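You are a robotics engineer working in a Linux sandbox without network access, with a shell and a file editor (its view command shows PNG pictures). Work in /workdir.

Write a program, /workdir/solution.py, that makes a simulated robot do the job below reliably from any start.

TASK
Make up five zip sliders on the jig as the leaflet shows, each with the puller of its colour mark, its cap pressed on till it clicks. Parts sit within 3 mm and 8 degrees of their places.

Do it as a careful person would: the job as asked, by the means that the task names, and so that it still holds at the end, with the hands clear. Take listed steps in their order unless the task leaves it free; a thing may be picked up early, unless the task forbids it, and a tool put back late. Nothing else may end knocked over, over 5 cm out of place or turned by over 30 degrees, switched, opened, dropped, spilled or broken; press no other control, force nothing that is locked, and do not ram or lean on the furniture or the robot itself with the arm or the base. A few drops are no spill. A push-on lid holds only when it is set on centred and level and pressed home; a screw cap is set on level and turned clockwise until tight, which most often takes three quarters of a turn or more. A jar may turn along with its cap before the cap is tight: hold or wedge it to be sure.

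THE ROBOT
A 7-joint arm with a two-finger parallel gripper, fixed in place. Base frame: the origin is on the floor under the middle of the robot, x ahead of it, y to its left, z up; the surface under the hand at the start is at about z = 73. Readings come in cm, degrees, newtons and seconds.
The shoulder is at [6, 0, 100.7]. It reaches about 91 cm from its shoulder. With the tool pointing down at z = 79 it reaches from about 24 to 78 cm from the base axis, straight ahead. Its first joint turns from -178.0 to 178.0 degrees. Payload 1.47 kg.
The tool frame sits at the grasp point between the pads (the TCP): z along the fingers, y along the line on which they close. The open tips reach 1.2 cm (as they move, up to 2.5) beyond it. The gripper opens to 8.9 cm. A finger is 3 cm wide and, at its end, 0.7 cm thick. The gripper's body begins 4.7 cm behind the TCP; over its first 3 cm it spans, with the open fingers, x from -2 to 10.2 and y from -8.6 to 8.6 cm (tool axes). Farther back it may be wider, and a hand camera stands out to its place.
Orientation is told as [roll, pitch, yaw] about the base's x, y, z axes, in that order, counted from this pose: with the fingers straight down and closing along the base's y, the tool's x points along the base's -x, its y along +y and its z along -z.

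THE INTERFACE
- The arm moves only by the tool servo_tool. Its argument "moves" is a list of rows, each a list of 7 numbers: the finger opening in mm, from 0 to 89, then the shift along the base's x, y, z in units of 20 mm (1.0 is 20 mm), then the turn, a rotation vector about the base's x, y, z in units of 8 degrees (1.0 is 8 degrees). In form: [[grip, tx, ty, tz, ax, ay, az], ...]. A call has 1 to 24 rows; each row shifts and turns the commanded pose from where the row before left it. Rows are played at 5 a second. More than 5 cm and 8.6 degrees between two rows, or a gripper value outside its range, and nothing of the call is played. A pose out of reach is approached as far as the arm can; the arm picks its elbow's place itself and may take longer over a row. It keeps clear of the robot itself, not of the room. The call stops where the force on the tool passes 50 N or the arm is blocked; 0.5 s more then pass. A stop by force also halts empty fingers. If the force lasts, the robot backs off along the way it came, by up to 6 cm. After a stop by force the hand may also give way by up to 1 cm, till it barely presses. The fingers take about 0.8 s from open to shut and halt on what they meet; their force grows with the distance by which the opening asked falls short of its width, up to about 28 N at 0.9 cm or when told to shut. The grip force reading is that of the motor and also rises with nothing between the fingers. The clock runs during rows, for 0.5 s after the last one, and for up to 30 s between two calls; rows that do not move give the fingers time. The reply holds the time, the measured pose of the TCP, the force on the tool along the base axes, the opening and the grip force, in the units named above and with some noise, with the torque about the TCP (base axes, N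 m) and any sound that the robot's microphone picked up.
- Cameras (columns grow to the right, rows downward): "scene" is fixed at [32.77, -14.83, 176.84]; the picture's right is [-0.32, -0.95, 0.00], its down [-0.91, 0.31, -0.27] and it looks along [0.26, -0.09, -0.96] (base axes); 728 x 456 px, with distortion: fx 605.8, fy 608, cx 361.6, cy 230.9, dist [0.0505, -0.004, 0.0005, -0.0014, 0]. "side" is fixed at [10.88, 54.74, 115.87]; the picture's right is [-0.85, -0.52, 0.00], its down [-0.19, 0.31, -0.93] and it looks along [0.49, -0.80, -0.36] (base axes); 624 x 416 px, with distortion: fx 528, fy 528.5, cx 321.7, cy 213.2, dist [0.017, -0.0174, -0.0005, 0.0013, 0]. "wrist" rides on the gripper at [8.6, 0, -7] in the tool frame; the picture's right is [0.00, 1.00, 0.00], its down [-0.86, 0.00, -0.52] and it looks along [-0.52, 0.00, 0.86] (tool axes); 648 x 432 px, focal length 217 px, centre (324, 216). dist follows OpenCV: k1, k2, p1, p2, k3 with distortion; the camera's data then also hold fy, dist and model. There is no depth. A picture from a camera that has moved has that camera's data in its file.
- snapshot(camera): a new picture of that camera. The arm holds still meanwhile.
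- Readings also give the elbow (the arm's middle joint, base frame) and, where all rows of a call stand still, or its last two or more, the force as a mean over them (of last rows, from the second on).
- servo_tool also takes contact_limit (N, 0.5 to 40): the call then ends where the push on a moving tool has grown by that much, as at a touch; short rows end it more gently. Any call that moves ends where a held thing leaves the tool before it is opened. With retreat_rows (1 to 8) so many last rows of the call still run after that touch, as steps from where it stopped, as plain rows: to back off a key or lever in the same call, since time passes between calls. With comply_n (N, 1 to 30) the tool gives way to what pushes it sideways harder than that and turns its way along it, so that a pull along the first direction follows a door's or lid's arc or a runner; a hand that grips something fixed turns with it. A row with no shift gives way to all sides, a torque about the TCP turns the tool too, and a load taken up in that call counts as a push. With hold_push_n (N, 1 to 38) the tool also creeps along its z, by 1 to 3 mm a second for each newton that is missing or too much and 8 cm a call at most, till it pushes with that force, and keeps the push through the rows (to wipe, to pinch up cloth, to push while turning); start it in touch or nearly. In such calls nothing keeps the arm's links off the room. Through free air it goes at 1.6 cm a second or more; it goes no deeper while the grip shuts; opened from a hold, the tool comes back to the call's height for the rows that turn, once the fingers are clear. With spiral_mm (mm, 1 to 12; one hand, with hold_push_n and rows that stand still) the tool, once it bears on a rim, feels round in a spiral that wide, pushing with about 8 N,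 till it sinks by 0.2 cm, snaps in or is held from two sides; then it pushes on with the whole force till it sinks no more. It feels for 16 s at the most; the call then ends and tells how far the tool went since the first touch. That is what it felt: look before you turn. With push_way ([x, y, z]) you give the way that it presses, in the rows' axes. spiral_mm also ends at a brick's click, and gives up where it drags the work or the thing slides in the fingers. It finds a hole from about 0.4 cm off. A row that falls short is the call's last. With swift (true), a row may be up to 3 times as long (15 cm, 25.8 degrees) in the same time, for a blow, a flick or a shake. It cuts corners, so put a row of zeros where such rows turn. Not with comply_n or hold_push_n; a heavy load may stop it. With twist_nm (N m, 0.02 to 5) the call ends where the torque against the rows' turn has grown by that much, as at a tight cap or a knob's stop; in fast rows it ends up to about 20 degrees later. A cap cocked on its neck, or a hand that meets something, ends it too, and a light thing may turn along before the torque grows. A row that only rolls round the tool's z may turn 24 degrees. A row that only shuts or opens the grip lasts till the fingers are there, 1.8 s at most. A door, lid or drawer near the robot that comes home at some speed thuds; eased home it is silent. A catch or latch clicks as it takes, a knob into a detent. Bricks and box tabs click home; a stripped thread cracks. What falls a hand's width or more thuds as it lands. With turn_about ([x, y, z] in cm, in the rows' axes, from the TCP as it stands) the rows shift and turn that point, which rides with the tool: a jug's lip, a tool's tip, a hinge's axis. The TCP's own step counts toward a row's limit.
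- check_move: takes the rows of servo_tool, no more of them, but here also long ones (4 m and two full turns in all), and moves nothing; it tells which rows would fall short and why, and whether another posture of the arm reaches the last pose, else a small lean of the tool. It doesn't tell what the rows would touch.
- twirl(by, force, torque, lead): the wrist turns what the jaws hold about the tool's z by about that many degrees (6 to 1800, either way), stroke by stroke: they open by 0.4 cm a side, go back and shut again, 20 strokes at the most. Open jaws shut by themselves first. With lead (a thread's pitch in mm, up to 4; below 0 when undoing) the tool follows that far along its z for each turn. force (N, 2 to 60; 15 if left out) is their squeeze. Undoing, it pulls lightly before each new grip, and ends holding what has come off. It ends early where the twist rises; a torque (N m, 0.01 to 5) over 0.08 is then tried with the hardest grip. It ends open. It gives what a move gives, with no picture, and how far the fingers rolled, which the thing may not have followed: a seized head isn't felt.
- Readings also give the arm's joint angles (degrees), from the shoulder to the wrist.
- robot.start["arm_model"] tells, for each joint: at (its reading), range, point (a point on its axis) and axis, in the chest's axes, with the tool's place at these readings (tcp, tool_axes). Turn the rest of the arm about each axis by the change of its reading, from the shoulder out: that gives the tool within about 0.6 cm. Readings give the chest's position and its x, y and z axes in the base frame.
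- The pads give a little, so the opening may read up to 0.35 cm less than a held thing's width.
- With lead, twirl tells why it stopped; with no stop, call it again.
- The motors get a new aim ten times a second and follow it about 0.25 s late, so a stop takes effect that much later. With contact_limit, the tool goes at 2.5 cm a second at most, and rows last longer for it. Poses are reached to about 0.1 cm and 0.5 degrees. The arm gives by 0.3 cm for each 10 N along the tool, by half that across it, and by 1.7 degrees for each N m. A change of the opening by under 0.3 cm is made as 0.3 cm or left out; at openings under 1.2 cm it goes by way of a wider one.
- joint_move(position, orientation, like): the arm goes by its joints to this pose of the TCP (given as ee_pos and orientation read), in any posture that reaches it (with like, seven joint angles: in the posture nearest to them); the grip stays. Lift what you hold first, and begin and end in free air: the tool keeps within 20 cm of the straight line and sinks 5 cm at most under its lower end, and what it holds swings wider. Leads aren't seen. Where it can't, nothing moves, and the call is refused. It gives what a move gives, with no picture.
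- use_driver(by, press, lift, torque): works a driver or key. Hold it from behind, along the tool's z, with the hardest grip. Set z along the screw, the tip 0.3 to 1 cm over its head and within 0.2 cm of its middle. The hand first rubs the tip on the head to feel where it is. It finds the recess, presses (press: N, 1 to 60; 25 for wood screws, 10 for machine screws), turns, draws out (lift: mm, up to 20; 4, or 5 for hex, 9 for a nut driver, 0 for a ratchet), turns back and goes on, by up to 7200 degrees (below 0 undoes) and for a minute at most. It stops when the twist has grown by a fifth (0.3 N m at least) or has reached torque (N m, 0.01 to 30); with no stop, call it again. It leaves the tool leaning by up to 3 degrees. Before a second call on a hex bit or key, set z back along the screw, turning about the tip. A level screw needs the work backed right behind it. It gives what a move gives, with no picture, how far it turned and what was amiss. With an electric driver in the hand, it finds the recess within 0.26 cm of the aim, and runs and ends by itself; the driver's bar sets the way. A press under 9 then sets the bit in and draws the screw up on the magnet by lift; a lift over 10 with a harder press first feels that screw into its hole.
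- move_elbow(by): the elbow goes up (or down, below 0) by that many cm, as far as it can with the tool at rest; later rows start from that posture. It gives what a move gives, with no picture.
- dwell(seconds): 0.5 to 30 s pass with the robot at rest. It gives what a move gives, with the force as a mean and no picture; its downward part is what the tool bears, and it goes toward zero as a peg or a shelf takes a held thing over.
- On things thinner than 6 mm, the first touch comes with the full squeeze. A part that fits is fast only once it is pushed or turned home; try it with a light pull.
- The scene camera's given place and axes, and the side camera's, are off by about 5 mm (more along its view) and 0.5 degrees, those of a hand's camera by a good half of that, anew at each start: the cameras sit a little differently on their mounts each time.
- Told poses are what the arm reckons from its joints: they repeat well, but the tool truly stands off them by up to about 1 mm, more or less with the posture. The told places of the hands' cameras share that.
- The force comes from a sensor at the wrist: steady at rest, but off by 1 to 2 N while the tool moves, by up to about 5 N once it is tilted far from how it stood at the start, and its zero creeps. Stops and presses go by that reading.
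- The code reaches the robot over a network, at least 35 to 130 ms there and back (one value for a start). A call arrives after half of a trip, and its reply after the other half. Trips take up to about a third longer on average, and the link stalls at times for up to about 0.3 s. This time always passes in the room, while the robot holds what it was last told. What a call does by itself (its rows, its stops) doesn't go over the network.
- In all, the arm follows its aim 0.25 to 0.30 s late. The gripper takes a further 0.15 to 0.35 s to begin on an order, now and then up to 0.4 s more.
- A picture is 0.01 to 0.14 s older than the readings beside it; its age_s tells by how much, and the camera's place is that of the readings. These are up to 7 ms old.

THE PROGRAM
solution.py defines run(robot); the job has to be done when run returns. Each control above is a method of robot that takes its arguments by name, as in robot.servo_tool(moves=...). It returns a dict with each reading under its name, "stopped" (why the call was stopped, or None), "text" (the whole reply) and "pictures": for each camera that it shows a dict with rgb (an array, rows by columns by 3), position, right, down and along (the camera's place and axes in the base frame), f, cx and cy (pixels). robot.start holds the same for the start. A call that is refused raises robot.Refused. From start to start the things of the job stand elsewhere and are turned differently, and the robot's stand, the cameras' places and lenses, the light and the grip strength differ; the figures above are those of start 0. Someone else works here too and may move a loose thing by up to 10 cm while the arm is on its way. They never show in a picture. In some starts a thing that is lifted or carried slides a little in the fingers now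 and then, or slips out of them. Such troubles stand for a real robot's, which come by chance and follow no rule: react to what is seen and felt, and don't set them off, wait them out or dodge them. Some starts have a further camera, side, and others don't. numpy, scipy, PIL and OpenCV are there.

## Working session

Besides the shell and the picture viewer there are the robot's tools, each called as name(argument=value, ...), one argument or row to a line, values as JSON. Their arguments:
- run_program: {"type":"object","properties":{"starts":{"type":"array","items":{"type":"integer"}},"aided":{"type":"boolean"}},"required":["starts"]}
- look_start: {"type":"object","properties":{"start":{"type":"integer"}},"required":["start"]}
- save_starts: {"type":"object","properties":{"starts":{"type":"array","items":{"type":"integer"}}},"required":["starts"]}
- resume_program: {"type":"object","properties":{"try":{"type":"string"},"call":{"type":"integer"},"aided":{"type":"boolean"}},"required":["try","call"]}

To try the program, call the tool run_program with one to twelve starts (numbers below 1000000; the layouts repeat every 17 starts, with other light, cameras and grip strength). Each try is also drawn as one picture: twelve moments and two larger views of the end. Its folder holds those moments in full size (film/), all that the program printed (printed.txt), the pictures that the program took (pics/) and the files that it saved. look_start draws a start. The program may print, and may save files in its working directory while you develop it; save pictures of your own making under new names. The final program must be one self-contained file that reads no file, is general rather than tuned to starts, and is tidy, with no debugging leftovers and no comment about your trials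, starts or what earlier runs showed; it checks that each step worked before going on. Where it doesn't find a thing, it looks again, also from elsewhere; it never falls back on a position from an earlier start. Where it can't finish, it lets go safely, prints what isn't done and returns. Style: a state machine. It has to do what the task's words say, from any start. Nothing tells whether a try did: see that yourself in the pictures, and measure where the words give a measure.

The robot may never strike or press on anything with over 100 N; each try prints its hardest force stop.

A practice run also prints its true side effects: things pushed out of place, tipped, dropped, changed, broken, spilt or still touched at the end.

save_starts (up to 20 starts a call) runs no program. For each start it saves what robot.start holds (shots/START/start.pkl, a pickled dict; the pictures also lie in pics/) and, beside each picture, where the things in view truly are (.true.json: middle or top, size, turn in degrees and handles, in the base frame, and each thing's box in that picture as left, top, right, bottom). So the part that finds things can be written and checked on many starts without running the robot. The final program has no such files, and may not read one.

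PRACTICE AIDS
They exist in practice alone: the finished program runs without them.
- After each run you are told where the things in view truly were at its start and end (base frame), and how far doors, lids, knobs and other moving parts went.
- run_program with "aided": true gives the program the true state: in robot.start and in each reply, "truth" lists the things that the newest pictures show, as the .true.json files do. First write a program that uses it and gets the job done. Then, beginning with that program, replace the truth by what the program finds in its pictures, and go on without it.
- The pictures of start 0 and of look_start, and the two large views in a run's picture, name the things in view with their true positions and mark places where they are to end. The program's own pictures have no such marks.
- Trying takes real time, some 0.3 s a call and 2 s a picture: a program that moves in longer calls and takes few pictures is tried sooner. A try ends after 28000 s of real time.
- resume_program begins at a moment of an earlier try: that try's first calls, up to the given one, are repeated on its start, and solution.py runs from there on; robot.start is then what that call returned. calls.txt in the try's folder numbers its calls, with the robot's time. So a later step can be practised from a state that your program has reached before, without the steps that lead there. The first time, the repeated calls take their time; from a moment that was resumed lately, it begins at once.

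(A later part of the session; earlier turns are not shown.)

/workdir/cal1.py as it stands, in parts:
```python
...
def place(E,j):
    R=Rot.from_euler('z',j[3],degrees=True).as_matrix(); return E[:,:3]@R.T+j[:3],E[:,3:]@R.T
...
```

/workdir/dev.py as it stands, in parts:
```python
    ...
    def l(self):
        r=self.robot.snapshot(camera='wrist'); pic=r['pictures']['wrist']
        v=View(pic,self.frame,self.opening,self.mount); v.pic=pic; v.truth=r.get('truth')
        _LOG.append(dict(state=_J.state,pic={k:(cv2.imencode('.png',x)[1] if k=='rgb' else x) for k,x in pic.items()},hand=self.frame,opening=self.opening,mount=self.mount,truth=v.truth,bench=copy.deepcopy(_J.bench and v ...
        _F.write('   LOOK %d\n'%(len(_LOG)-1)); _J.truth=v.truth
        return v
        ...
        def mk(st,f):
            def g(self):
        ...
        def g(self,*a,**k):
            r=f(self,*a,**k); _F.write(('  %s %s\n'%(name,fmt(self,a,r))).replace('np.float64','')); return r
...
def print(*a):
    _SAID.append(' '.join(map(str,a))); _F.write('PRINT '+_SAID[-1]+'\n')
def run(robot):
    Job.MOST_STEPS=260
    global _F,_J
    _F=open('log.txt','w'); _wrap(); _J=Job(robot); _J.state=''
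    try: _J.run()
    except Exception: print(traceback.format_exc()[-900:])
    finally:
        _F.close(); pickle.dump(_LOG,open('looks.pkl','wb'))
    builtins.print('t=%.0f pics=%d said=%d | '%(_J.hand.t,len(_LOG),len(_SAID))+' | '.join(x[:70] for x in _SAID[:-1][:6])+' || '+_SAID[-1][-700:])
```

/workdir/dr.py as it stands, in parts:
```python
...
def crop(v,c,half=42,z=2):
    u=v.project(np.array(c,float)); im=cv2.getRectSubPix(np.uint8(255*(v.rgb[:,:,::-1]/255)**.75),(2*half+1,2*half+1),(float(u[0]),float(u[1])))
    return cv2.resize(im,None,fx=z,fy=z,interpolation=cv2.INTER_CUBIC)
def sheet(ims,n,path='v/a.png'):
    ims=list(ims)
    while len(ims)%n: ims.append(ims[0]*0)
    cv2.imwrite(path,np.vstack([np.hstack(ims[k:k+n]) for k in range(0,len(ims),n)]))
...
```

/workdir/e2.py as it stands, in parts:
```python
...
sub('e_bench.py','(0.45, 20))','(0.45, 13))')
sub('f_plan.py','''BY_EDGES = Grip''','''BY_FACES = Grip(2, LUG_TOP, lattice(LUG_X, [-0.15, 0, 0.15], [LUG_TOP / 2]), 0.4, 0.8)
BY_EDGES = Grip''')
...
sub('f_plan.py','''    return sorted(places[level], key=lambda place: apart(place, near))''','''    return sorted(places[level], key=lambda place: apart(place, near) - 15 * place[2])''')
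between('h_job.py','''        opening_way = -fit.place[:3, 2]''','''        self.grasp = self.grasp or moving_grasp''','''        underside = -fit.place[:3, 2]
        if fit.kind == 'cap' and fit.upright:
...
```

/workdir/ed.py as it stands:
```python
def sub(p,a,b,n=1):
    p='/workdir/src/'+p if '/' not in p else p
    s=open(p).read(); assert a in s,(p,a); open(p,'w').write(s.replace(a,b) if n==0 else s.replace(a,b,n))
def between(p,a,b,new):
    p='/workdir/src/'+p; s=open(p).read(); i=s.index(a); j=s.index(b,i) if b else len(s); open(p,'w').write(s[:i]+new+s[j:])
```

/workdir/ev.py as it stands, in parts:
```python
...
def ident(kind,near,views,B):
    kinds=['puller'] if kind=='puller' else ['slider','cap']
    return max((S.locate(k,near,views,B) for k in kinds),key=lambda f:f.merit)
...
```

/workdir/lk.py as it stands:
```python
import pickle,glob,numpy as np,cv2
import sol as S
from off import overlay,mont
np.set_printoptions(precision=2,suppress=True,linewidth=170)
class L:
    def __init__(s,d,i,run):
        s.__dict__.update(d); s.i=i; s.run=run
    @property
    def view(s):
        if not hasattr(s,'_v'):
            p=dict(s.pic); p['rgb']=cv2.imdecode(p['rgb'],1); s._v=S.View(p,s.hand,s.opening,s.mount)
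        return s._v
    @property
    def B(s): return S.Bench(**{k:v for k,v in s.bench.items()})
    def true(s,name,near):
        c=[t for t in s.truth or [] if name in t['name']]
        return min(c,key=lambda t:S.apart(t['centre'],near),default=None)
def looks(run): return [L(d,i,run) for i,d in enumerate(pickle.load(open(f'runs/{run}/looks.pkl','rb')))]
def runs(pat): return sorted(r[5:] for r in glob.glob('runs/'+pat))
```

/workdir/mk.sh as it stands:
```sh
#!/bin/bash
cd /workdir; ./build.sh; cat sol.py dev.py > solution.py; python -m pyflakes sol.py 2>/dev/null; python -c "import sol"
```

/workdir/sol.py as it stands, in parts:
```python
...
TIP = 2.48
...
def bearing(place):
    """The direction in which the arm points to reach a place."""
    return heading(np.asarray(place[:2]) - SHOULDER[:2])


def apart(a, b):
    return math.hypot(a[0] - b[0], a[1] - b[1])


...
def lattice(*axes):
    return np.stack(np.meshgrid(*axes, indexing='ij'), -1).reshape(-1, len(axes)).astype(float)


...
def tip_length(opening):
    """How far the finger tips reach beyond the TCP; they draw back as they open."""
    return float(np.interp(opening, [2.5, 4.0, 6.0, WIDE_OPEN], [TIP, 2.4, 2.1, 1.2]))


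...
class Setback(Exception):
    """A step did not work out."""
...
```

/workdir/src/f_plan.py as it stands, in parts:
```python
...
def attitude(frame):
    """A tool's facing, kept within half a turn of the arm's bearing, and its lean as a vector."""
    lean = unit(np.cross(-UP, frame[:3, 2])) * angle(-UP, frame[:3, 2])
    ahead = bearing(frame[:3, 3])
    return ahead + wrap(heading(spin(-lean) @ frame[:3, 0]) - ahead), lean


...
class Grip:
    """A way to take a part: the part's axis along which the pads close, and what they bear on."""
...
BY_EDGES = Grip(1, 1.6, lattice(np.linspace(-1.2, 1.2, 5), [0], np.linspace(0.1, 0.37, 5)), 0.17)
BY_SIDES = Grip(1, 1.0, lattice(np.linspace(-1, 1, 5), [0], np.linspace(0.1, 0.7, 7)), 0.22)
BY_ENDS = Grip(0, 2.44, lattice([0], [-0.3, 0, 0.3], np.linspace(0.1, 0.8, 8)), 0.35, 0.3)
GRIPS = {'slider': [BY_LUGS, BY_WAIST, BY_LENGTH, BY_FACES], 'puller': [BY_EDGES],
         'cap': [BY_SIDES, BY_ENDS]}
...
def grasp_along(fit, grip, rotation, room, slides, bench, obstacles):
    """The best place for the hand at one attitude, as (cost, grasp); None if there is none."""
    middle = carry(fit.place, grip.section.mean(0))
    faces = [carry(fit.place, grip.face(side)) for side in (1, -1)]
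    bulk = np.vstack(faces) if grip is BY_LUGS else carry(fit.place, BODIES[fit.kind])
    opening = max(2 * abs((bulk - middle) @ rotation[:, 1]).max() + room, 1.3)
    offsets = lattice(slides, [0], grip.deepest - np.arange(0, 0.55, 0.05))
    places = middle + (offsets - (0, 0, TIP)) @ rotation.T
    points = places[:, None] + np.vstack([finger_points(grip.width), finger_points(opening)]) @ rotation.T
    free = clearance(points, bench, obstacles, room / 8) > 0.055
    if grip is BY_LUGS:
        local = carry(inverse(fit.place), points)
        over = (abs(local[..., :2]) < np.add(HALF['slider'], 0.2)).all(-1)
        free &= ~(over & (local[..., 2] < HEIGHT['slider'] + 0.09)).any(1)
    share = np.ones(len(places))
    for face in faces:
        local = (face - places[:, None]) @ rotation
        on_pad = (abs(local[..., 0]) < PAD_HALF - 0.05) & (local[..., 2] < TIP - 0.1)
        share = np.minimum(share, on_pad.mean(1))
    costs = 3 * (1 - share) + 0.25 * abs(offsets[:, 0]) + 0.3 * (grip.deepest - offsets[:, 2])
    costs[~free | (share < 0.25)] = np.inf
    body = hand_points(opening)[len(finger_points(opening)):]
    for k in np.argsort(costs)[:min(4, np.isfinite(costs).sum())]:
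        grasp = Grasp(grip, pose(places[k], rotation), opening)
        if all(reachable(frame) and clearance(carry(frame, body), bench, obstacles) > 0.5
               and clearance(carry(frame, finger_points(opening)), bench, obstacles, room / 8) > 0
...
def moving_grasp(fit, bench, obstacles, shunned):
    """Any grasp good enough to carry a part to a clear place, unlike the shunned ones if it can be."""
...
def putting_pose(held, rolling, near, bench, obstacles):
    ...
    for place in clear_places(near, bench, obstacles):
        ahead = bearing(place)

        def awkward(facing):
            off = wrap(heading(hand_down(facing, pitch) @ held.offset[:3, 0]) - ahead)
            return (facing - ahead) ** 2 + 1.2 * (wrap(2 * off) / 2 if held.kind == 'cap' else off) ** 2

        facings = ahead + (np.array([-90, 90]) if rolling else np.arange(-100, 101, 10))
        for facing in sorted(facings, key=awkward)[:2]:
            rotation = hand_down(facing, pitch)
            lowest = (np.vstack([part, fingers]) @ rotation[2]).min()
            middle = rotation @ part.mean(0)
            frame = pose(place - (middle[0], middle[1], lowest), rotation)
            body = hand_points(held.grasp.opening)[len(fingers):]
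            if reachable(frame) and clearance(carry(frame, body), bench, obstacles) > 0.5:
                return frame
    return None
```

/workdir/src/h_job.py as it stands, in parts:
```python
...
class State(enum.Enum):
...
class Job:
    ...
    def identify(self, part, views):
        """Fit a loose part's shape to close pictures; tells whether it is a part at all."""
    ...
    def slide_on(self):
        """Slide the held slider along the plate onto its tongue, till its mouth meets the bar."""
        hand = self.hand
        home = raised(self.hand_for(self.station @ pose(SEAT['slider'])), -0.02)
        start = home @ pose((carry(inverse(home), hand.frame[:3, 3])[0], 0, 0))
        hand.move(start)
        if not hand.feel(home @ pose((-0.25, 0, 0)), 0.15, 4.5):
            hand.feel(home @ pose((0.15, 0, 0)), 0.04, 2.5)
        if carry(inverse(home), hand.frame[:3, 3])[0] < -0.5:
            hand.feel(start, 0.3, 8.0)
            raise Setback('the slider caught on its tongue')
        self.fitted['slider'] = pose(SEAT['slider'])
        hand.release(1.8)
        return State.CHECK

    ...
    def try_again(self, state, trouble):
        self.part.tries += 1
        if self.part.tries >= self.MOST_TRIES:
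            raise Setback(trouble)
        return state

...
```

```bash
cd /workdir; cat > e3.py <<'EOF'
from ed import *
sub('f_plan.py','for facing in sorted(facings, key=awkward)[:2]:','for facing in sorted(facings, key=awkward):')
sub('f_plan.py','''BY_SIDES = Grip''','''BY_TIPS = Grip(0, 5.3, lattice([0], [-0.35, 0, 0.35], np.linspace(0.1, 0.37, 5)), 0.17, 1.0)
BY_SIDES = Grip''')
sub('f_plan.py',"""'puller': [BY_EDGES],""","""'puller': [BY_EDGES, BY_TIPS],""")
sub('f_plan.py','''    places = middle + (offsets - (0, 0, TIP)) @ rotation.T''','''    tip = tip_length(grip.width)
    places = middle + (offsets - (0, 0, tip)) @ rotation.T''')
sub('f_plan.py','(local[..., 2] < TIP - 0.1)','(local[..., 2] < tip - 0.1)')
sub('h_job.py','''            raise Setback('the slider caught on its tongue')''','''            return self.try_again(State.REGRIP, 'the slider caught on its tongue')''')
EOF
python e3.py; ./mk.sh; cat > t29.py <<'EOF'
from ev import *
import time
L=lk.looks('017_start13')
idx=[l.i for l in L if l.state=='LOCATE' and S.apart(l.part[1],(46.3,-4.6))<1.5]; print(idx)
for i in idx[::3]:
    V=[l.view for l in L[i:i+3]]; B=L[i].B
    f=ident('slider',np.array([46.37,-4.6,74.21]),V,B); print(f.place.round(2),f.flat,L[i].true('zip slider',(46.3,-4.6)))
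    t0=time.time(); g=S.moving_grasp(f,B,[],[]); print(g and (g.grip.width,S.attitude(g.frame)),time.time()-t0)
del L
L=lk.looks('017_start14')
idx=[l.i for l in L if l.state=='LOCATE' and S.apart(l.part[1],(62.2,-28.1))<.5]; print(idx)
i=idx[2]; V=[l.view for l in L[i:i+3]]; B=L[i].B
f=ident('puller',np.array([62.2,-28.1,74.13]),V,B); print(f.place.round(2),f.flat)
t0=time.time(); g=S.moving_grasp(f,B,[],[]); print(g and (g.grip.width,S.attitude(g.frame),g.frame[:3,3],g.opening),time.time()-t0)
EOF
OMP_NUM_THREADS=1 timeout 500 python t29.py; grep -v "^   " runs/017_start13/log.txt | grep -A6 "LOCATE.*slider', \[46.3" | cut -c1-200
```

```text
[18, 19, 20, 34, 35, 36, 37, 38]
[[-0.82  0.44 -0.37 46.56]
 [-0.47 -0.88  0.   -4.6 ]
 [-0.32  0.18  0.93 73.75]
 [ 0.    0.    0.    1.  ]] False {'name': 'zip slider', 'centre': [46.2, -4.6, 74.5], 'size': [2.5, 3.2, 1.8], 'yaw': 116.0, 'tilt': 22, 'foot_top_z': [72.9, 76.1]}
(2.5, (26.42882057433925, array([-9.22, -4.58,  0.  ]))) 0.3867511749267578
[[-0.82  0.44 -0.36 46.5 ]
 [-0.47 -0.88  0.01 -4.61]
 [-0.31  0.18  0.93 73.72]
 [ 0.    0.    0.    1.  ]] False {'name': 'zip slider', 'centre': [46.2, -4.6, 74.5], 'size': [2.5, 3.2, 1.8], 'yaw': 116.0, 'tilt': 22, 'foot_top_z': [72.9, 76.1]}
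(2.5, (26.44982626189833, array([-9.36, -4.66,  0.  ]))) 0.3438735008239746
[[-0.82  0.44 -0.37 46.54]
 [-0.47 -0.88  0.   -4.6 ]
 [-0.33  0.18  0.93 73.76]
 [ 0.    0.    0.    1.  ]] False {'name': 'zip slider', 'centre': [46.2, -4.6, 74.5], 'size': [2.5, 3.2, 1.8], 'yaw': 116.0, 'tilt': 22, 'foot_top_z': [72.9, 76.1]}
(2.5, (26.441901588665484, array([-9.24, -4.59,  0.  ]))) 0.6267955303192139
[75, 76, 77, 83, 84, 85, 86, 87, 88, 89, 90, 91, 98, 99, 100, 101, 102, 103, 104, 105, 106, 107, 108, 109, 116, 117, 118, 119, 120, 121, 122, 123, 124, 125, 126, 127, 134, 135, 136, 137, 138, 139, 140, 141, 142, 143, 144, 145, 152, 153, 154, 155, 156, 157, 158, 159, 160, 161, 162, 163, 170, 171, 172, 173, 174, 175, 176, 177, 178, 179, 180, 181, 188, 189, 190, 191, 192, 193, 194, 195, 196, 197, 198, 199, 206, 207, 208, 209, 210, 211, 212, 213, 214, 215, 216, 217]
[[  1.    -0.09   0.    62.23]
 [  0.09   1.     0.   -28.07]
 [  0.     0.     1.    73.93]
 [  0.     0.     0.     1.  ]] True
(5.3, (-84.55969851478126, array([-15.93,  -1.52,   0.  ])), array([ 62.28, -28.56,  76.53]), np.float64(6.500000000000009)) 3.653561592102051
LOCATE t=255 n=2 part=('slider', [46.37, -4.6, 74.21], 0)
CHOOSE t=258 n=2 part=('slider', [46.37, -4.6, 74.21], 1)
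LOCATE t=258 n=2 part=('slider', [46.37, -4.6, 74.21], 3)
  identify (True, 'slider', [46.34, -4.62, 74.25], ((0.83), (5.7)))
  identify (True, 'slider', [46.35, -4.6, 74.22], ((0.81), (6.0)))
  PLAN slider flat False tilt 22 match 0.81 -> SET_DOWN roll False width 2.5 open 3.7 facing 26 lean 10 at [45.63 -4.5  76.5 ]
PICK_UP t=264 n=3 part=('slider', [46.35, -4.6, 74.22], 4)
  take slider offset [0.75 0.   2.72]
SET_DOWN t=279 n=3 part=('slider', [46.35, -4.6, 74.22], 4)
```

```bash
cd /workdir; cat > e4.py <<'EOF'
from ed import *
between('h_job.py','''        for other in [other for other in self.loose if other is not part''','''        number = bench.tongue_in''','''        for other in [other for other in self.loose if other is not part]:
            if apart(other.place, part.place) < 5.5 and not (
                    (other.fit or self.identify(other, views)) and apart(other.place, part.place) > 0.9):
                self.loose.remove(other)
''')
EOF
python e4.py; cat > stress.py <<'EOF'

# ======== practice harness: lets go of carried parts at random moments
class _Proxy:
    P=0.09; MOST=9
    def __init__(s,robot):
        s.r=robot; s.n=0
        s.rng=np.random.default_rng(int(abs(robot.start['joint angles'][0]*1000+robot.start['pictures']['scene']['position'][0]*1e4))+SEED)
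    def __getattr__(s,k): return getattr(s.r,k)
    def servo_tool(s,moves,**o):
        h=_J.hand; way=np.abs(np.array(moves)[:,1:4]).sum()*2
        kinds=('slider','puller','cap'); done=s.__dict__.setdefault('done',{k:0 for k in kinds})
        if h.held and not o and way>0.8 and done[h.held.kind]<3 and s.rng.random()<(0.3 if way>6 else 0.06):
            done[h.held.kind]+=1
            k=len(moves)-1 if s.rng.random()<.5 else int(s.rng.integers(len(moves))); w=10*h.opening+6
            s.r.servo_tool(moves=moves[:k+1])
            s.r.servo_tool(moves=[[min(89,max(w,13)),0,0,0,0,0,0]]*3)
            _F.write('  DROPPED %s\n'%h.held.kind)
            return s.r.servo_tool(moves=[[0,0,0,0,0,0,0]]*3)
        return s.r.servo_tool(moves=moves,**o)
_run=run
def run(robot): _run(_Proxy(robot))
EOF
cat > mks.sh <<'EOF'
#!/bin/bash
cd /workdir; ./mk.sh; (echo "SEED=${1:-0}"; cat stress.py) >> solution.py
EOF
chmod +x mks.sh; sed -i 's/Job.MOST_STEPS=260/Job.MOST_STEPS=400/' dev.py; ./mks.sh 1
```

```text
(no output)
```

run_program(
  starts=[8,9,10,14,19,20,21,23],
  aided=true,
)

```text
start 8: the program ran to its end; ended at 1014 s after 700 calls; force stops 0; side effects: none; picture: runs/018_start8/film.png
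truly, at the start (base frame, cm): zip slider middle [46.1, -0.7, 74.4], turned -28.0 degrees; red enamel puller middle [52.7, -38.9, 74.8], turned -87.0 degrees; zip slider middle [48.0, -6.0, 74.8], turned -53.0 degrees; yellow enamel puller middle [63.7, -33.5, 74.8], turned -91.0 degrees; zip slider middle [57.6, 15.2, 74.8], turned 56.0 degrees; green enamel puller middle [52.7, -44.9, 74.8], turned -88.0 degrees; zip slider middle [65.0, 23.7, 74.8], turned -110.0 degrees; blue enamel puller middle [52.7, -33.0, 74.8], turned -90.0 degrees; zip slider middle [72.0, 21.3, 74.8], turned -75.0 degrees; orange enamel puller middle [63.7, -40.4, 74.8], turned -88.0 degrees; slider cap middle [75.1, -20.0, 73.4], turned 156.0 degrees; slider cap middle [47.1, 17.1, 74.3], turned 91.0 degrees; slider cap middle [73.6, 12.2, 74.0], turned 93.0 degrees; slider cap middle [69.7, -9.6, 74.3], turned -134.0 degrees; slider cap middle [56.9, 9.0, 74.3], turned -78.0 degrees; slider jig middle [59.3, -12.5, 74.8], turned -90.0 degrees
truly, at the end (base frame, cm): zip slider middle [59.1, -12.5, 75.6], turned -90.0 degrees; red enamel puller middle [61.6, -1.3, 75.9], turned -90.0 degrees; zip slider middle [59.1, -6.9, 75.6], turned -90.0 degrees; yellow enamel puller middle [61.5, -6.9, 75.9], turned -90.0 degrees; zip slider middle [59.1, -1.3, 75.6], turned -92.0 degrees; green enamel puller middle [61.5, -12.6, 75.9], turned -90.0 degrees; zip slider middle [59.1, -18.2, 75.6], turned -89.0 degrees; blue enamel puller middle [61.6, -18.1, 75.9], turned -90.0 degrees; zip slider middle [59.1, -23.7, 75.6], turned -90.0 degrees; orange enamel puller middle [61.5, -23.7, 75.9], turned -90.0 degrees; slider cap middle [59.2, -23.7, 76.6], turned 90.0 degrees; slider cap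 middle [59.2, -12.5, 76.6], turned 90.0 degrees; slider cap middle [59.2, -18.2, 76.6], turned 90.0 degrees; slider cap middle [59.2, -1.3, 76.6], turned -90.0 degrees; slider cap middle [59.2, -6.9, 76.6], turned -90.0 degrees; slider jig middle [59.4, -12.5, 74.8], turned -90.0 degrees
t=1014 pics=125 said=8 | PICK_UP: the slider slipped out of the fingers | LAY_ON: the puller slipped out of the fingers | LAY_ON: the puller slipped out of the fingers | SET_DOWN: the puller slipped out of the fingers | SET_DOWN: the cap slipped out of the fingers | PICK_UP: the cap slipped out of the fingers || All five zip sliders are made up.

start 9: the program ran to its end; ended at 913 s after 652 calls; force stops 0; side effects: none; picture: runs/018_start9/film.png
truly, at the start (base frame, cm): zip slider middle [62.8, 26.2, 74.4], turned 69.0 degrees; red enamel puller middle [52.7, -38.9, 74.8], turned -87.0 degrees; zip slider middle [46.0, -4.0, 74.3], turned 10.0 degrees; yellow enamel puller middle [63.7, -33.5, 74.8], turned -91.0 degrees; zip slider middle [69.3, 12.4, 74.8], turned 162.0 degrees; green enamel puller middle [52.7, -44.9, 74.8], turned -88.0 degrees; zip slider middle [48.1, 10.0, 74.8], turned -36.0 degrees; blue enamel puller middle [52.7, -33.0, 74.8], turned -90.0 degrees; zip slider middle [49.6, 1.3, 74.8], turned 102.0 degrees; orange enamel puller middle [63.7, -40.4, 74.8], turned -88.0 degrees; slider cap middle [70.1, 2.4, 74.3], turned 64.0 degrees; slider cap middle [70.9, 22.8, 74.3], turned -34.0 degrees; slider cap middle [56.4, 24.4, 74.3], turned -73.0 degrees; slider cap middle [74.1, -17.0, 73.9], turned 124.0 degrees; slider cap middle [55.7, 18.4, 74.3], turned 158.0 degrees
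truly, at the end (base frame, cm): zip slider middle [59.1, -23.7, 75.6], turned -90.0 degrees; red enamel puller middle [61.4, -1.2, 75.9], turned -90.0 degrees; zip slider middle [59.1, -12.5, 75.6], turned -91.0 degrees; yellow enamel puller middle [61.4, -7.0, 75.9], turned -90.0 degrees; zip slider middle [59.1, -18.1, 75.6], turned -90.0 degrees; green enamel puller middle [61.4, -12.4, 75.9], turned -90.0 degrees; zip slider middle [59.1, -1.2, 75.6], turned -93.0 degrees; blue enamel puller middle [61.5, -18.1, 75.9], turned -90.0 degrees; zip slider middle [59.1, -6.9, 75.6], turned -90.0 degrees; orange enamel puller middle [61.5, -23.7, 75.9], turned -90.0 degrees; slider cap middle [59.2, -12.5, 76.6], turned 90.0 degrees; slider cap middle [59.2, -23.7, 76.6], turned -90.0 degrees; slider cap middle [59.2, -18.1, 76.6], turned -90.0 degrees; slider cap middle [59.2, -6.9, 76.6], turned 90.0 degrees; slider cap middle [59.2, -1.2, 76.6], turned 90.0 degrees; slider jig middle [59.4, -12.5, 74.8], turned -90.0 degrees
t=913 pics=121 said=9 | PICK_UP: the slider slipped out of the fingers | REGRIP: the slider slipped out of the fingers | REGRIP: the slider slipped out of the fingers | LAY_ON: the puller slipped out of the fingers | PICK_UP: the puller slipped out of the fingers | SET_DOWN: the cap slipped out of the fingers || All five zip sliders are made up.

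start 10: the program ran to its end; ended at 964 s after 657 calls; force stops 0; side effects: none; picture: runs/018_start10/film.png
truly, at the start (base frame, cm): zip slider middle [51.3, 21.3, 74.8], turned 92.0 degrees; red enamel puller middle [52.7, -28.9, 74.8], turned -87.0 degrees; zip slider middle [61.1, 27.9, 74.8], turned 146.0 degrees; yellow enamel puller middle [63.7, -23.5, 74.8], turned -91.0 degrees; zip slider middle [47.3, 5.8, 74.8], turned -28.0 degrees; green enamel puller middle [52.7, -34.9, 74.8], turned -88.0 degrees; zip slider middle [46.1, -9.1, 74.4], turned 10.0 degrees; blue enamel puller middle [52.7, -23.0, 74.8], turned -90.0 degrees; zip slider middle [46.0, 23.3, 74.5], turned -133.0 degrees; orange enamel puller middle [63.7, -30.4, 74.8], turned -88.0 degrees; slider cap middle [72.5, 16.2, 74.3], turned -136.0 degrees; slider cap middle [48.7, 17.3, 74.3], turned 64.0 degrees; slider cap middle [61.9, 35.5, 74.1], turned -169.0 degrees; slider cap middle [72.1, 2.9, 74.3], turned -116.0 degrees; slider cap middle [50.6, 31.1, 74.3], turned -90.0 degrees; slider jig middle [59.3, -2.5, 74.8], turned -90.0 degrees
truly, at the end (base frame, cm): zip slider middle [59.1, -8.1, 75.6], turned -90.0 degrees; red enamel puller middle [61.5, 8.9, 75.9], turned -90.0 degrees; zip slider middle [59.1, -13.7, 75.6], turned -90.0 degrees; yellow enamel puller middle [61.5, 3.1, 75.9], turned -90.0 degrees; zip slider middle [59.1, 3.1, 75.6], turned -90.0 degrees; green enamel puller middle [61.5, -2.5, 75.9], turned -90.0 degrees; zip slider middle [59.1, -2.5, 75.6], turned -90.0 degrees; blue enamel puller middle [61.5, -7.9, 75.9], turned -90.0 degrees; zip slider middle [59.1, 8.8, 75.6], turned -90.0 degrees; orange enamel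 puller middle [61.5, -13.7, 75.9], turned -90.0 degrees; slider cap middle [59.2, -2.5, 76.6], turned 90.0 degrees; slider cap middle [59.2, 3.1, 76.6], turned 90.0 degrees; slider cap middle [59.2, -13.7, 76.6], turned 89.0 degrees; slider cap middle [59.2, 8.8, 76.6], turned 89.0 degrees; slider cap middle [59.2, -8.1, 76.6], turned -91.0 degrees; slider jig middle [59.4, -2.5, 74.8], turned -90.0 degrees
t=964 pics=123 said=8 | PICK_UP: the slider slipped out of the fingers | REGRIP: the slider slipped out of the fingers | PICK_UP: the puller slipped out of the fingers | LAY_ON: the puller slipped out of the fingers | LAY_ON: the puller slipped out of the fingers | REGRIP: the cap slipped out of the fingers || All five zip sliders are made up.

start 14: the program ran to its end; ended at 903 s after 598 calls; force stops 0; side effects: none; picture: runs/018_start14/film.png
truly, at the start (base frame, cm): zip slider middle [63.9, 23.7, 74.8], turned -75.0 degrees; red enamel puller middle [52.7, -38.9, 74.8], turned -87.0 degrees; zip slider middle [69.5, 24.9, 74.8], turned 31.0 degrees; yellow enamel puller middle [63.7, -33.5, 74.8], turned -91.0 degrees; zip slider middle [62.5, 13.2, 74.8], turned -20.0 degrees; green enamel puller middle [52.7, -44.9, 74.8], turned -88.0 degrees; zip slider middle [57.8, 7.5, 74.8], turned -109.0 degrees; blue enamel puller middle [52.7, -33.0, 74.8], turned -90.0 degrees; zip slider middle [45.5, 16.5, 74.3], turned -111.0 degrees; orange enamel puller middle [63.7, -40.4, 74.8], turned -88.0 degrees; slider cap middle [70.9, -0.1, 74.3], turned 139.0 degrees; slider cap middle [48.4, 2.0, 74.3], turned 18.0 degrees; slider cap middle [54.1, 23.8, 74.3], turned -44.0 degrees; slider cap middle [74.0, -18.7, 73.9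], turned 117.0 degrees; slider cap middle [45.7, 12.5, 73.4], turned -115.0 degrees; slider jig middle [59.3, -12.5, 74.8], turned -90.0 degrees
truly, at the end (base frame, cm): zip slider middle [59.1, -12.5, 75.6], turned -90.0 degrees; red enamel puller middle [61.5, -1.2, 75.9], turned -90.0 degrees; zip slider middle [59.1, -18.1, 75.6], turned -90.0 degrees; yellow enamel puller middle [61.5, -6.9, 75.9], turned -90.0 degrees; zip slider middle [59.1, -6.9, 75.6], turned -90.0 degrees; green enamel puller middle [61.4, -12.4, 75.9], turned -90.0 degrees; zip slider middle [59.1, -1.3, 75.6], turned -90.0 degrees; blue enamel puller middle [61.5, -18.1, 75.9], turned -90.0 degrees; zip slider middle [59.1, -23.7, 75.6], turned -91.0 degrees; orange enamel puller middle [61.4, -23.6, 75.9], turned -90.0 degrees; slider cap middle [59.2, -12.5, 76.6], turned 90.0 degrees; slider cap middle [59.2, -1.3, 76.6], turned 90.0 degrees; slider cap middle [59.2, -23.7, 76.6], turned -91.0 degrees; slider cap middle [59.2, -18.1, 76.6], turned 90.0 degrees; slider cap middle [59.2, -6.9, 76.6], turned -90.0 degrees; slider jig middle [59.4, -12.5, 74.8], turned -90.0 degrees
t=903 pics=115 said=7 | REGRIP: the slider slipped out of the fingers | REGRIP: the slider slipped out of the fingers | REGRIP: the slider slipped out of the fingers | LAY_ON: the puller slipped out of the fingers | PICK_UP: the cap slipped out of the fingers | SET_DOWN: the cap slipped out of the fingers || All five zip sliders are made up.

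start 19: the program ran to its end; ended at 1020 s after 715 calls; force stops 0; side effects: none; picture: runs/018_start19/film.png
truly, at the start (base frame, cm): zip slider middle [70.4, 12.1, 74.8], turned 39.0 degrees; red enamel puller middle [52.7, -38.9, 74.8], turned -87.0 degrees; zip slider middle [59.6, 18.5, 74.8], turned 99.0 degrees; yellow enamel puller middle [63.7, -33.5, 74.8], turned -91.0 degrees; zip slider middle [69.2, 20.2, 74.8], turned -68.0 degrees; green enamel puller middle [52.7, -44.9, 74.8], turned -88.0 degrees; zip slider middle [46.5, -13.9, 74.6], turned 41.0 degrees; blue enamel puller middle [52.7, -33.0, 74.8], turned -90.0 degrees; zip slider middle [62.9, 11.9, 74.8], turned 13.0 degrees; orange enamel puller middle [63.7, -40.4, 74.8], turned -88.0 degrees; slider cap middle [71.7, -0.9, 74.3], turned 134.0 degrees; slider cap middle [45.9, 24.3, 73.5], turned -163.0 degrees; slider cap middle [52.5, 20.6, 74.3], turned -90.0 degrees; slider cap middle [73.6, 6.8, 74.1], turned 122.0 degrees; slider cap middle [53.6, 14.0, 74.3], turned 8.0 degrees; slider jig middle [59.3, -12.5, 74.8], turned -90.0 degrees
truly, at the end (base frame, cm): zip slider middle [59.1, -18.1, 75.6], turned -91.0 degrees; red enamel puller middle [61.6, -1.1, 75.9], turned -90.0 degrees; zip slider middle [59.1, -1.3, 75.6], turned -90.0 degrees; yellow enamel puller middle [61.5, -6.8, 75.9], turned -90.0 degrees; zip slider middle [59.1, -23.7, 75.6], turned -90.0 degrees; green enamel puller middle [61.6, -12.6, 75.9], turned -90.0 degrees; zip slider middle [59.1, -6.9, 75.6], turned -90.0 degrees; blue enamel puller middle [61.6, -18.2, 75.9], turned -90.0 degrees; zip slider middle [59.1, -12.5, 75.6], turned -90.0 degrees; orange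 enamel puller middle [61.6, -23.7, 75.9], turned -89.0 degrees; slider cap middle [59.2, -1.3, 76.6], turned -90.0 degrees; slider cap middle [59.2, -23.7, 76.6], turned 90.0 degrees; slider cap middle [59.2, -18.1, 76.6], turned -89.0 degrees; slider cap middle [59.2, -12.5, 76.6], turned 91.0 degrees; slider cap middle [59.2, -6.9, 76.6], turned -90.0 degrees; slider jig middle [59.4, -12.5, 74.8], turned -90.0 degrees
t=1020 pics=131 said=9 | REGRIP: the slider slipped out of the fingers | PICK_UP: the slider slipped out of the fingers | REGRIP: the slider slipped out of the fingers | PICK_UP: the puller slipped out of the fingers | LAY_ON: the puller slipped out of the fingers | LAY_ON: the puller slipped out of the fingers || All five zip sliders are made up.

start 20: the program ran to its end; ended at 1032 s after 720 calls; force stops 0; side effects: none; picture: runs/018_start20/film.png
truly, at the start (base frame, cm): zip slider middle [47.3, 31.4, 74.4], turned 34.0 degrees; red enamel puller middle [52.7, -33.9, 74.8], turned -87.0 degrees; zip slider middle [55.3, 31.6, 74.3], turned -167.0 degrees; yellow enamel puller middle [63.7, -28.5, 74.8], turned -91.0 degrees; zip slider middle [71.4, 25.4, 74.8], turned -46.0 degrees; green enamel puller middle [52.7, -39.9, 74.8], turned -88.0 degrees; zip slider middle [47.0, -13.1, 74.8], turned 131.0 degrees; blue enamel puller middle [52.7, -28.0, 74.8], turned -90.0 degrees; zip slider middle [46.1, 9.9, 74.5], turned -106.0 degrees; orange enamel puller middle [63.7, -35.4, 74.8], turned -88.0 degrees; slider cap middle [75.1, 4.1, 73.4], turned 153.0 degrees; slider cap middle [57.0, 26.8, 74.3], turned 175.0 degrees; slider cap middle [58.3, 9.7, 74.3], turned -161.0 degrees; slider cap middle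 [70.8, -12.4, 74.3], turned -21.0 degrees; slider cap middle [53.6, 12.1, 74.3], turned 13.0 degrees; slider jig middle [59.3, -7.5, 74.8], turned -90.0 degrees
truly, at the end (base frame, cm): zip slider middle [59.1, -18.7, 75.6], turned -90.0 degrees; red enamel puller middle [61.5, 3.7, 75.9], turned -90.0 degrees; zip slider middle [59.1, -13.1, 75.6], turned -90.0 degrees; yellow enamel puller middle [61.5, -1.9, 75.9], turned -90.0 degrees; zip slider middle [59.1, -7.5, 75.6], turned -90.0 degrees; green enamel puller middle [61.5, -7.4, 75.9], turned -90.0 degrees; zip slider middle [59.1, -1.9, 75.6], turned -90.0 degrees; blue enamel puller middle [61.5, -13.1, 75.9], turned -90.0 degrees; zip slider middle [59.1, 3.7, 75.6], turned -90.0 degrees; orange enamel puller middle [61.5, -18.7, 75.9], turned -90.0 degrees; slider cap middle [59.2, -7.5, 76.6], turned 90.0 degrees; slider cap middle [59.2, -18.7, 76.6], turned 91.0 degrees; slider cap middle [59.2, -1.9, 76.6], turned -90.0 degrees; slider cap middle [59.2, 3.7, 76.6], turned -91.0 degrees; slider cap middle [59.2, -13.1, 76.6], turned -90.0 degrees; slider jig middle [59.4, -7.5, 74.8], turned -90.0 degrees
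t=1032 pics=131 said=7 | REGRIP: the slider slipped out of the fingers | REGRIP: the slider slipped out of the fingers | REGRIP: the slider slipped out of the fingers | PICK_UP: the cap slipped out of the fingers | PICK_UP: the cap slipped out of the fingers | PICK_UP: the cap slipped out of the fingers || All five zip sliders are made up.

start 21: the program ran to its end; ended at 988 s after 702 calls; force stops 0; side effects: none; picture: runs/018_start21/film.png
truly, at the start (base frame, cm): zip slider middle [46.0, 6.8, 74.4], turned 166.0 degrees; red enamel puller middle [52.7, -38.9, 74.8], turned -87.0 degrees; zip slider middle [63.6, 22.5, 74.8], turned 5.0 degrees; yellow enamel puller middle [63.7, -33.5, 74.8], turned -91.0 degrees; zip slider middle [56.0, 6.7, 74.8], turned 13.0 degrees; green enamel puller middle [52.7, -44.9, 74.8], turned -88.0 degrees; zip slider middle [45.5, -17.4, 74.3], turned -94.0 degrees; blue enamel puller middle [52.7, -33.0, 74.8], turned -90.0 degrees; zip slider middle [61.5, 13.5, 74.8], turned 43.0 degrees; orange enamel puller middle [63.7, -40.4, 74.8], turned -88.0 degrees; slider cap middle [68.0, 6.3, 74.3], turned 115.0 degrees; slider cap middle [53.9, 26.4, 73.4], turned 156.0 degrees; slider cap middle [69.8, 23.0, 74.3], turned -93.0 degrees; slider cap middle [72.5, -1.2, 74.3], turned -165.0 degrees; slider cap middle [71.1, 16.0, 74.3], turned -146.0 degrees; slider jig middle [59.3, -12.5, 74.8], turned -90.0 degrees
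truly, at the end (base frame, cm): zip slider middle [59.1, -23.8, 75.6], turned -90.0 degrees; red enamel puller middle [61.5, -1.2, 75.9], turned -89.0 degrees; zip slider middle [59.1, -18.2, 75.6], turned -89.0 degrees; yellow enamel puller middle [61.4, -7.0, 75.9], turned -89.0 degrees; zip slider middle [59.1, -1.3, 75.6], turned -90.0 degrees; green enamel puller middle [61.5, -12.5, 75.9], turned -88.0 degrees; zip slider middle [59.1, -12.5, 75.6], turned -90.0 degrees; blue enamel puller middle [61.4, -18.0, 75.9], turned 90.0 degrees; zip slider middle [59.1, -7.0, 75.6], turned -89.0 degrees; orange enamel puller middle [61.5, -23.7, 75.9], turned -90.0 degrees; slider cap middle [59.2, -7.0, 76.6], turned 89.0 degrees; slider cap middle [59.2, -23.8, 76.6], turned 89.0 degrees; slider cap middle [59.2, -18.2, 76.6], turned -91.0 degrees; slider cap middle [59.2, -1.3, 76.6], turned -91.0 degrees; slider cap middle [59.2, -12.5, 76.6], turned -91.0 degrees; slider jig middle [59.4, -12.5, 74.8], turned -90.0 degrees
t=988 pics=132 said=8 | SET_DOWN: the slider slipped out of the fingers | SET_DOWN: the slider slipped out of the fingers | LAY_ON: the puller slipped out of the fingers | SET_DOWN: the puller slipped out of the fingers | PICK_UP: the puller slipped out of the fingers | PICK_UP: the fingers met something beside the puller || All five zip sliders are made up.

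start 23: the program ran to its end; ended at 1120 s after 794 calls; force stops 0; side effects: none; picture: runs/018_start23/film.png
truly, at the start (base frame, cm): zip slider middle [60.8, 17.5, 74.8], turned -88.0 degrees; red enamel puller middle [52.7, -38.9, 74.8], turned -87.0 degrees; zip slider middle [46.1, -3.6, 74.4], turned -20.0 degrees; yellow enamel puller middle [63.7, -33.5, 74.8], turned -91.0 degrees; zip slider middle [47.2, 17.5, 74.8], turned 174.0 degrees; green enamel puller middle [52.7, -44.9, 74.8], turned -88.0 degrees; zip slider middle [74.0, 10.2, 74.4], turned 167.0 degrees; blue enamel puller middle [52.7, -33.0, 74.8], turned -90.0 degrees; zip slider middle [47.5, 2.0, 74.8], turned -20.0 degrees; orange enamel puller middle [63.7, -40.4, 74.8], turned -88.0 degrees; slider cap middle [68.6, -23.6, 74.3], turned 25.0 degrees; slider cap middle [71.3, 18.1, 74.3], turned 147.0 degrees; slider cap middle [60.8, 13.7, 74.3], turned 151.0 degrees; slider cap middle [72.6, -22.5, 74.3], turned 21.0 degrees; slider cap middle [67.0, 22.2, 74.3], turned 80.0 degrees; slider jig middle [59.3, -12.5, 74.8], turned -90.0 degrees
truly, at the end (base frame, cm): zip slider middle [59.1, -23.8, 75.6], turned -89.0 degrees; red enamel puller middle [61.5, -1.2, 75.9], turned -89.0 degrees; zip slider middle [59.1, -12.6, 75.6], turned -89.0 degrees; yellow enamel puller middle [61.5, -6.9, 75.9], turned -89.0 degrees; zip slider middle [59.1, -1.3, 75.6], turned -90.0 degrees; green enamel puller middle [61.5, -12.6, 75.9], turned -89.0 degrees; zip slider middle [59.1, -18.2, 75.6], turned -88.0 degrees; blue enamel puller middle [61.5, -18.2, 75.9], turned -90.0 degrees; zip slider middle [59.1, -7.0, 75.6], turned -90.0 degrees;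 orange enamel puller middle [61.5, -23.8, 75.9], turned -90.0 degrees; slider cap middle [59.2, -1.3, 76.6], turned 89.0 degrees; slider cap middle [59.2, -18.2, 76.6], turned 90.0 degrees; slider cap middle [59.2, -7.0, 76.6], turned -90.0 degrees; slider cap middle [59.2, -12.6, 76.6], turned 89.0 degrees; slider cap middle [59.2, -23.8, 76.6], turned 90.0 degrees; slider jig middle [59.4, -12.5, 74.8], turned -90.0 degrees
t=1120 pics=145 said=12 | REGRIP: the slider slipped out of the fingers | REGRIP: the slider slipped out of the fingers | REGRIP: the slider slipped out of the fingers | LAY_ON: the puller slipped out of the fingers | LAY_ON: the puller slipped out of the fingers | LAY_ON: the puller slipped out of the fingers || All five zip sliders are made up.
```

```bash
cd /workdir; cat > t30.py <<'EOF'
from ev import *
L=lk.looks('018_start21'); ims=[]
for l in L:
    t=l.true('blue enamel',(0,0))
    if t and l.state in('LOCATE','CHECK') and np.linalg.norm(l.view.eye-t['centre'])<14.5 and S.apart(l.view.eye,t['centre'])<6.5:
        im=crop(l.view,t['centre'],55,2); cv2.putText(im,'%d t%d'%(l.i,t['tilt']),(2,12),0,.45,(0,255,255)); ims.append((t['tilt'],im))
    if hasattr(l,'_v'): del l._v
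print([t for t,_ in ims])
sheet([i for t,i in ims if t<90][:5]+[i for t,i in ims if t>90][:10],5)
EOF
OMP_NUM_THREADS=1 timeout 500 python t30.py; for s in 8 9 10 14 19 20 21 23; do grep -h "^PRINT" runs/018_start$s/log.txt | grep -v "slipped\|All five"; done; cat runs/018*/log.txt | grep "^  PLAN" | awk '{print $2,$4,($6>50?"odd":""),$10,$12,$14}' | sort | uniq -c
```

```text
[0, 0, 0, 180, 180, 180, 180, 180, 180, 180, 180, 180, 180, 180, 180, 180, 180, 180, 180, 180, 180, 180, 180]
PRINT PICK_UP: the fingers met something beside the puller
      5 cap False  SET_DOWN False 1.0
      1 cap False  SET_DOWN False 2.4
     55 cap True  REGRIP False 1.0
      2 cap True  SET_DOWN False 1.0
      4 cap True  SET_DOWN True 2.4
      2 cap True odd SET_DOWN False 2.4
      5 cap True odd SET_DOWN True 2.4
      3 puller False  SET_DOWN False 1.6
     57 puller True  LAY_ON False 1.6
      1 puller True  SET_DOWN False 1.6
      2 puller True  SET_DOWN False 5.3
      3 slider False  SET_DOWN False 0.5
      4 slider False  SET_DOWN False 2.5
      7 slider False  SET_DOWN False 3.2
     57 slider True  REGRIP False 0.5
      2 slider True  SET_DOWN False 0.5
```

View /workdir/v/a.png

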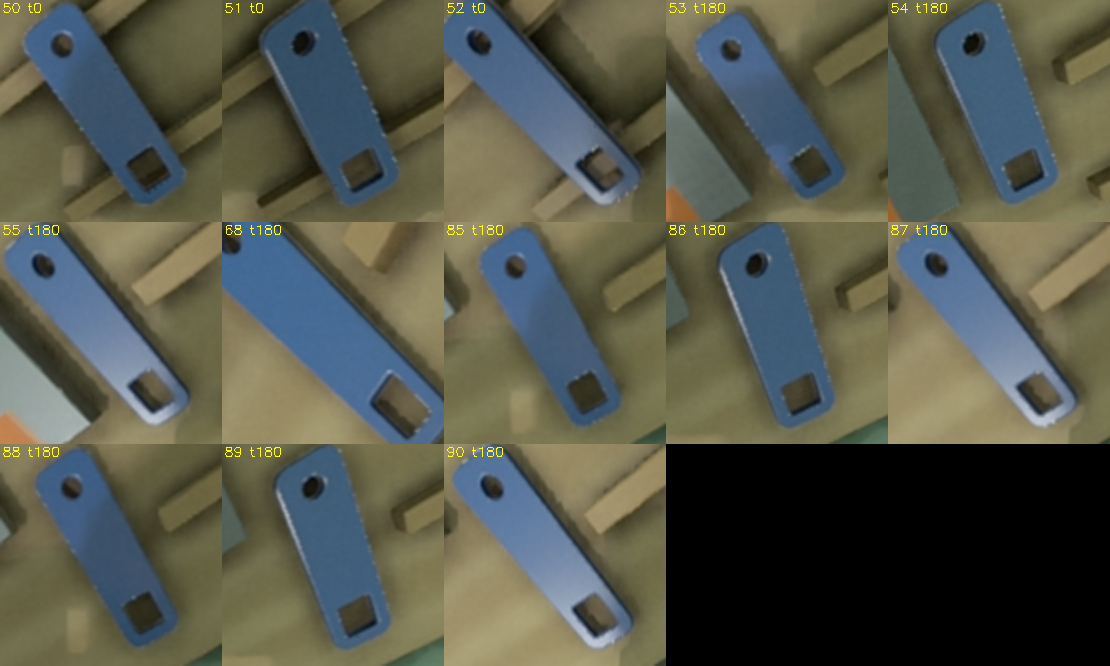

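```bash
cd /workdir; python - <<'EOF'
s=open('stress.py').read()
s=s.replace("""            s.r.servo_tool(moves=[[min(89,max(w,13)),0,0,0,0,0,0]]*3)
""","""            w=min(89,max(w,13))
            if TUMBLE:
                a=math.radians(bearing(h.frame[:3,3])+s.rng.choice([0,180])+s.rng.uniform(-35,35)); n=int(s.rng.integers(5,9)) if h.held.kind!='puller' else int(s.rng.integers(0,4)); ax=[math.cos(a),math.sin(a),0]
                if h.held.kind=='puller': ax=[0,0,float(s.rng.choice([-1,1]))]; n=int(s.rng.integers(0,10))
                up=1.6 if h.held.kind!='puller' else .3
                s.r.servo_tool(moves=[[0,0,0,up,0,0,0]]+[[0,0,0,0,*ax]]*n+[[w,0,0,0,0,0,0]]*3+[[w,0,0,0,*[-x for x in ax]]]*n)
            else: s.r.servo_tool(moves=[[w,0,0,0,0,0,0]]*3)
""")
s=s.replace("done[h.held.kind]<3 and s.rng.random()<(0.3 if way>6 else 0.06)","done[h.held.kind]<3 and not _J.rolling and np.linalg.norm(attitude(h.frame)[1])<8 and s.rng.random()<((0.45 if way>6 else 0.0) if TUMBLE else (0.3 if way>6 else 0.06))")
open('stress.py','w').write(s)
EOF
sed -i 's/echo "SEED=${1:-0}"/echo "SEED=${1:-0}; TUMBLE=${2:-0}"/' mks.sh; sed -i "s/+' | '.join(x\[:70\] for x in _SAID\[:-1\]\[:6\])/+' | '.join([x[:60] for x in _SAID[:-1] if 'slipped' not in x][:5])/" dev.py; ./mks.sh 2 1; tail -3 dev.py
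```

```text
    finally:
        _F.close(); pickle.dump(_LOG,open('looks.pkl','wb'))
    builtins.print('t=%.0f pics=%d said=%d | '%(_J.hand.t,len(_LOG),len(_SAID))+' | '.join([x[:60] for x in _SAID[:-1] if 'slipped' not in x][:5])+' || '+_SAID[-1][-700:])
```

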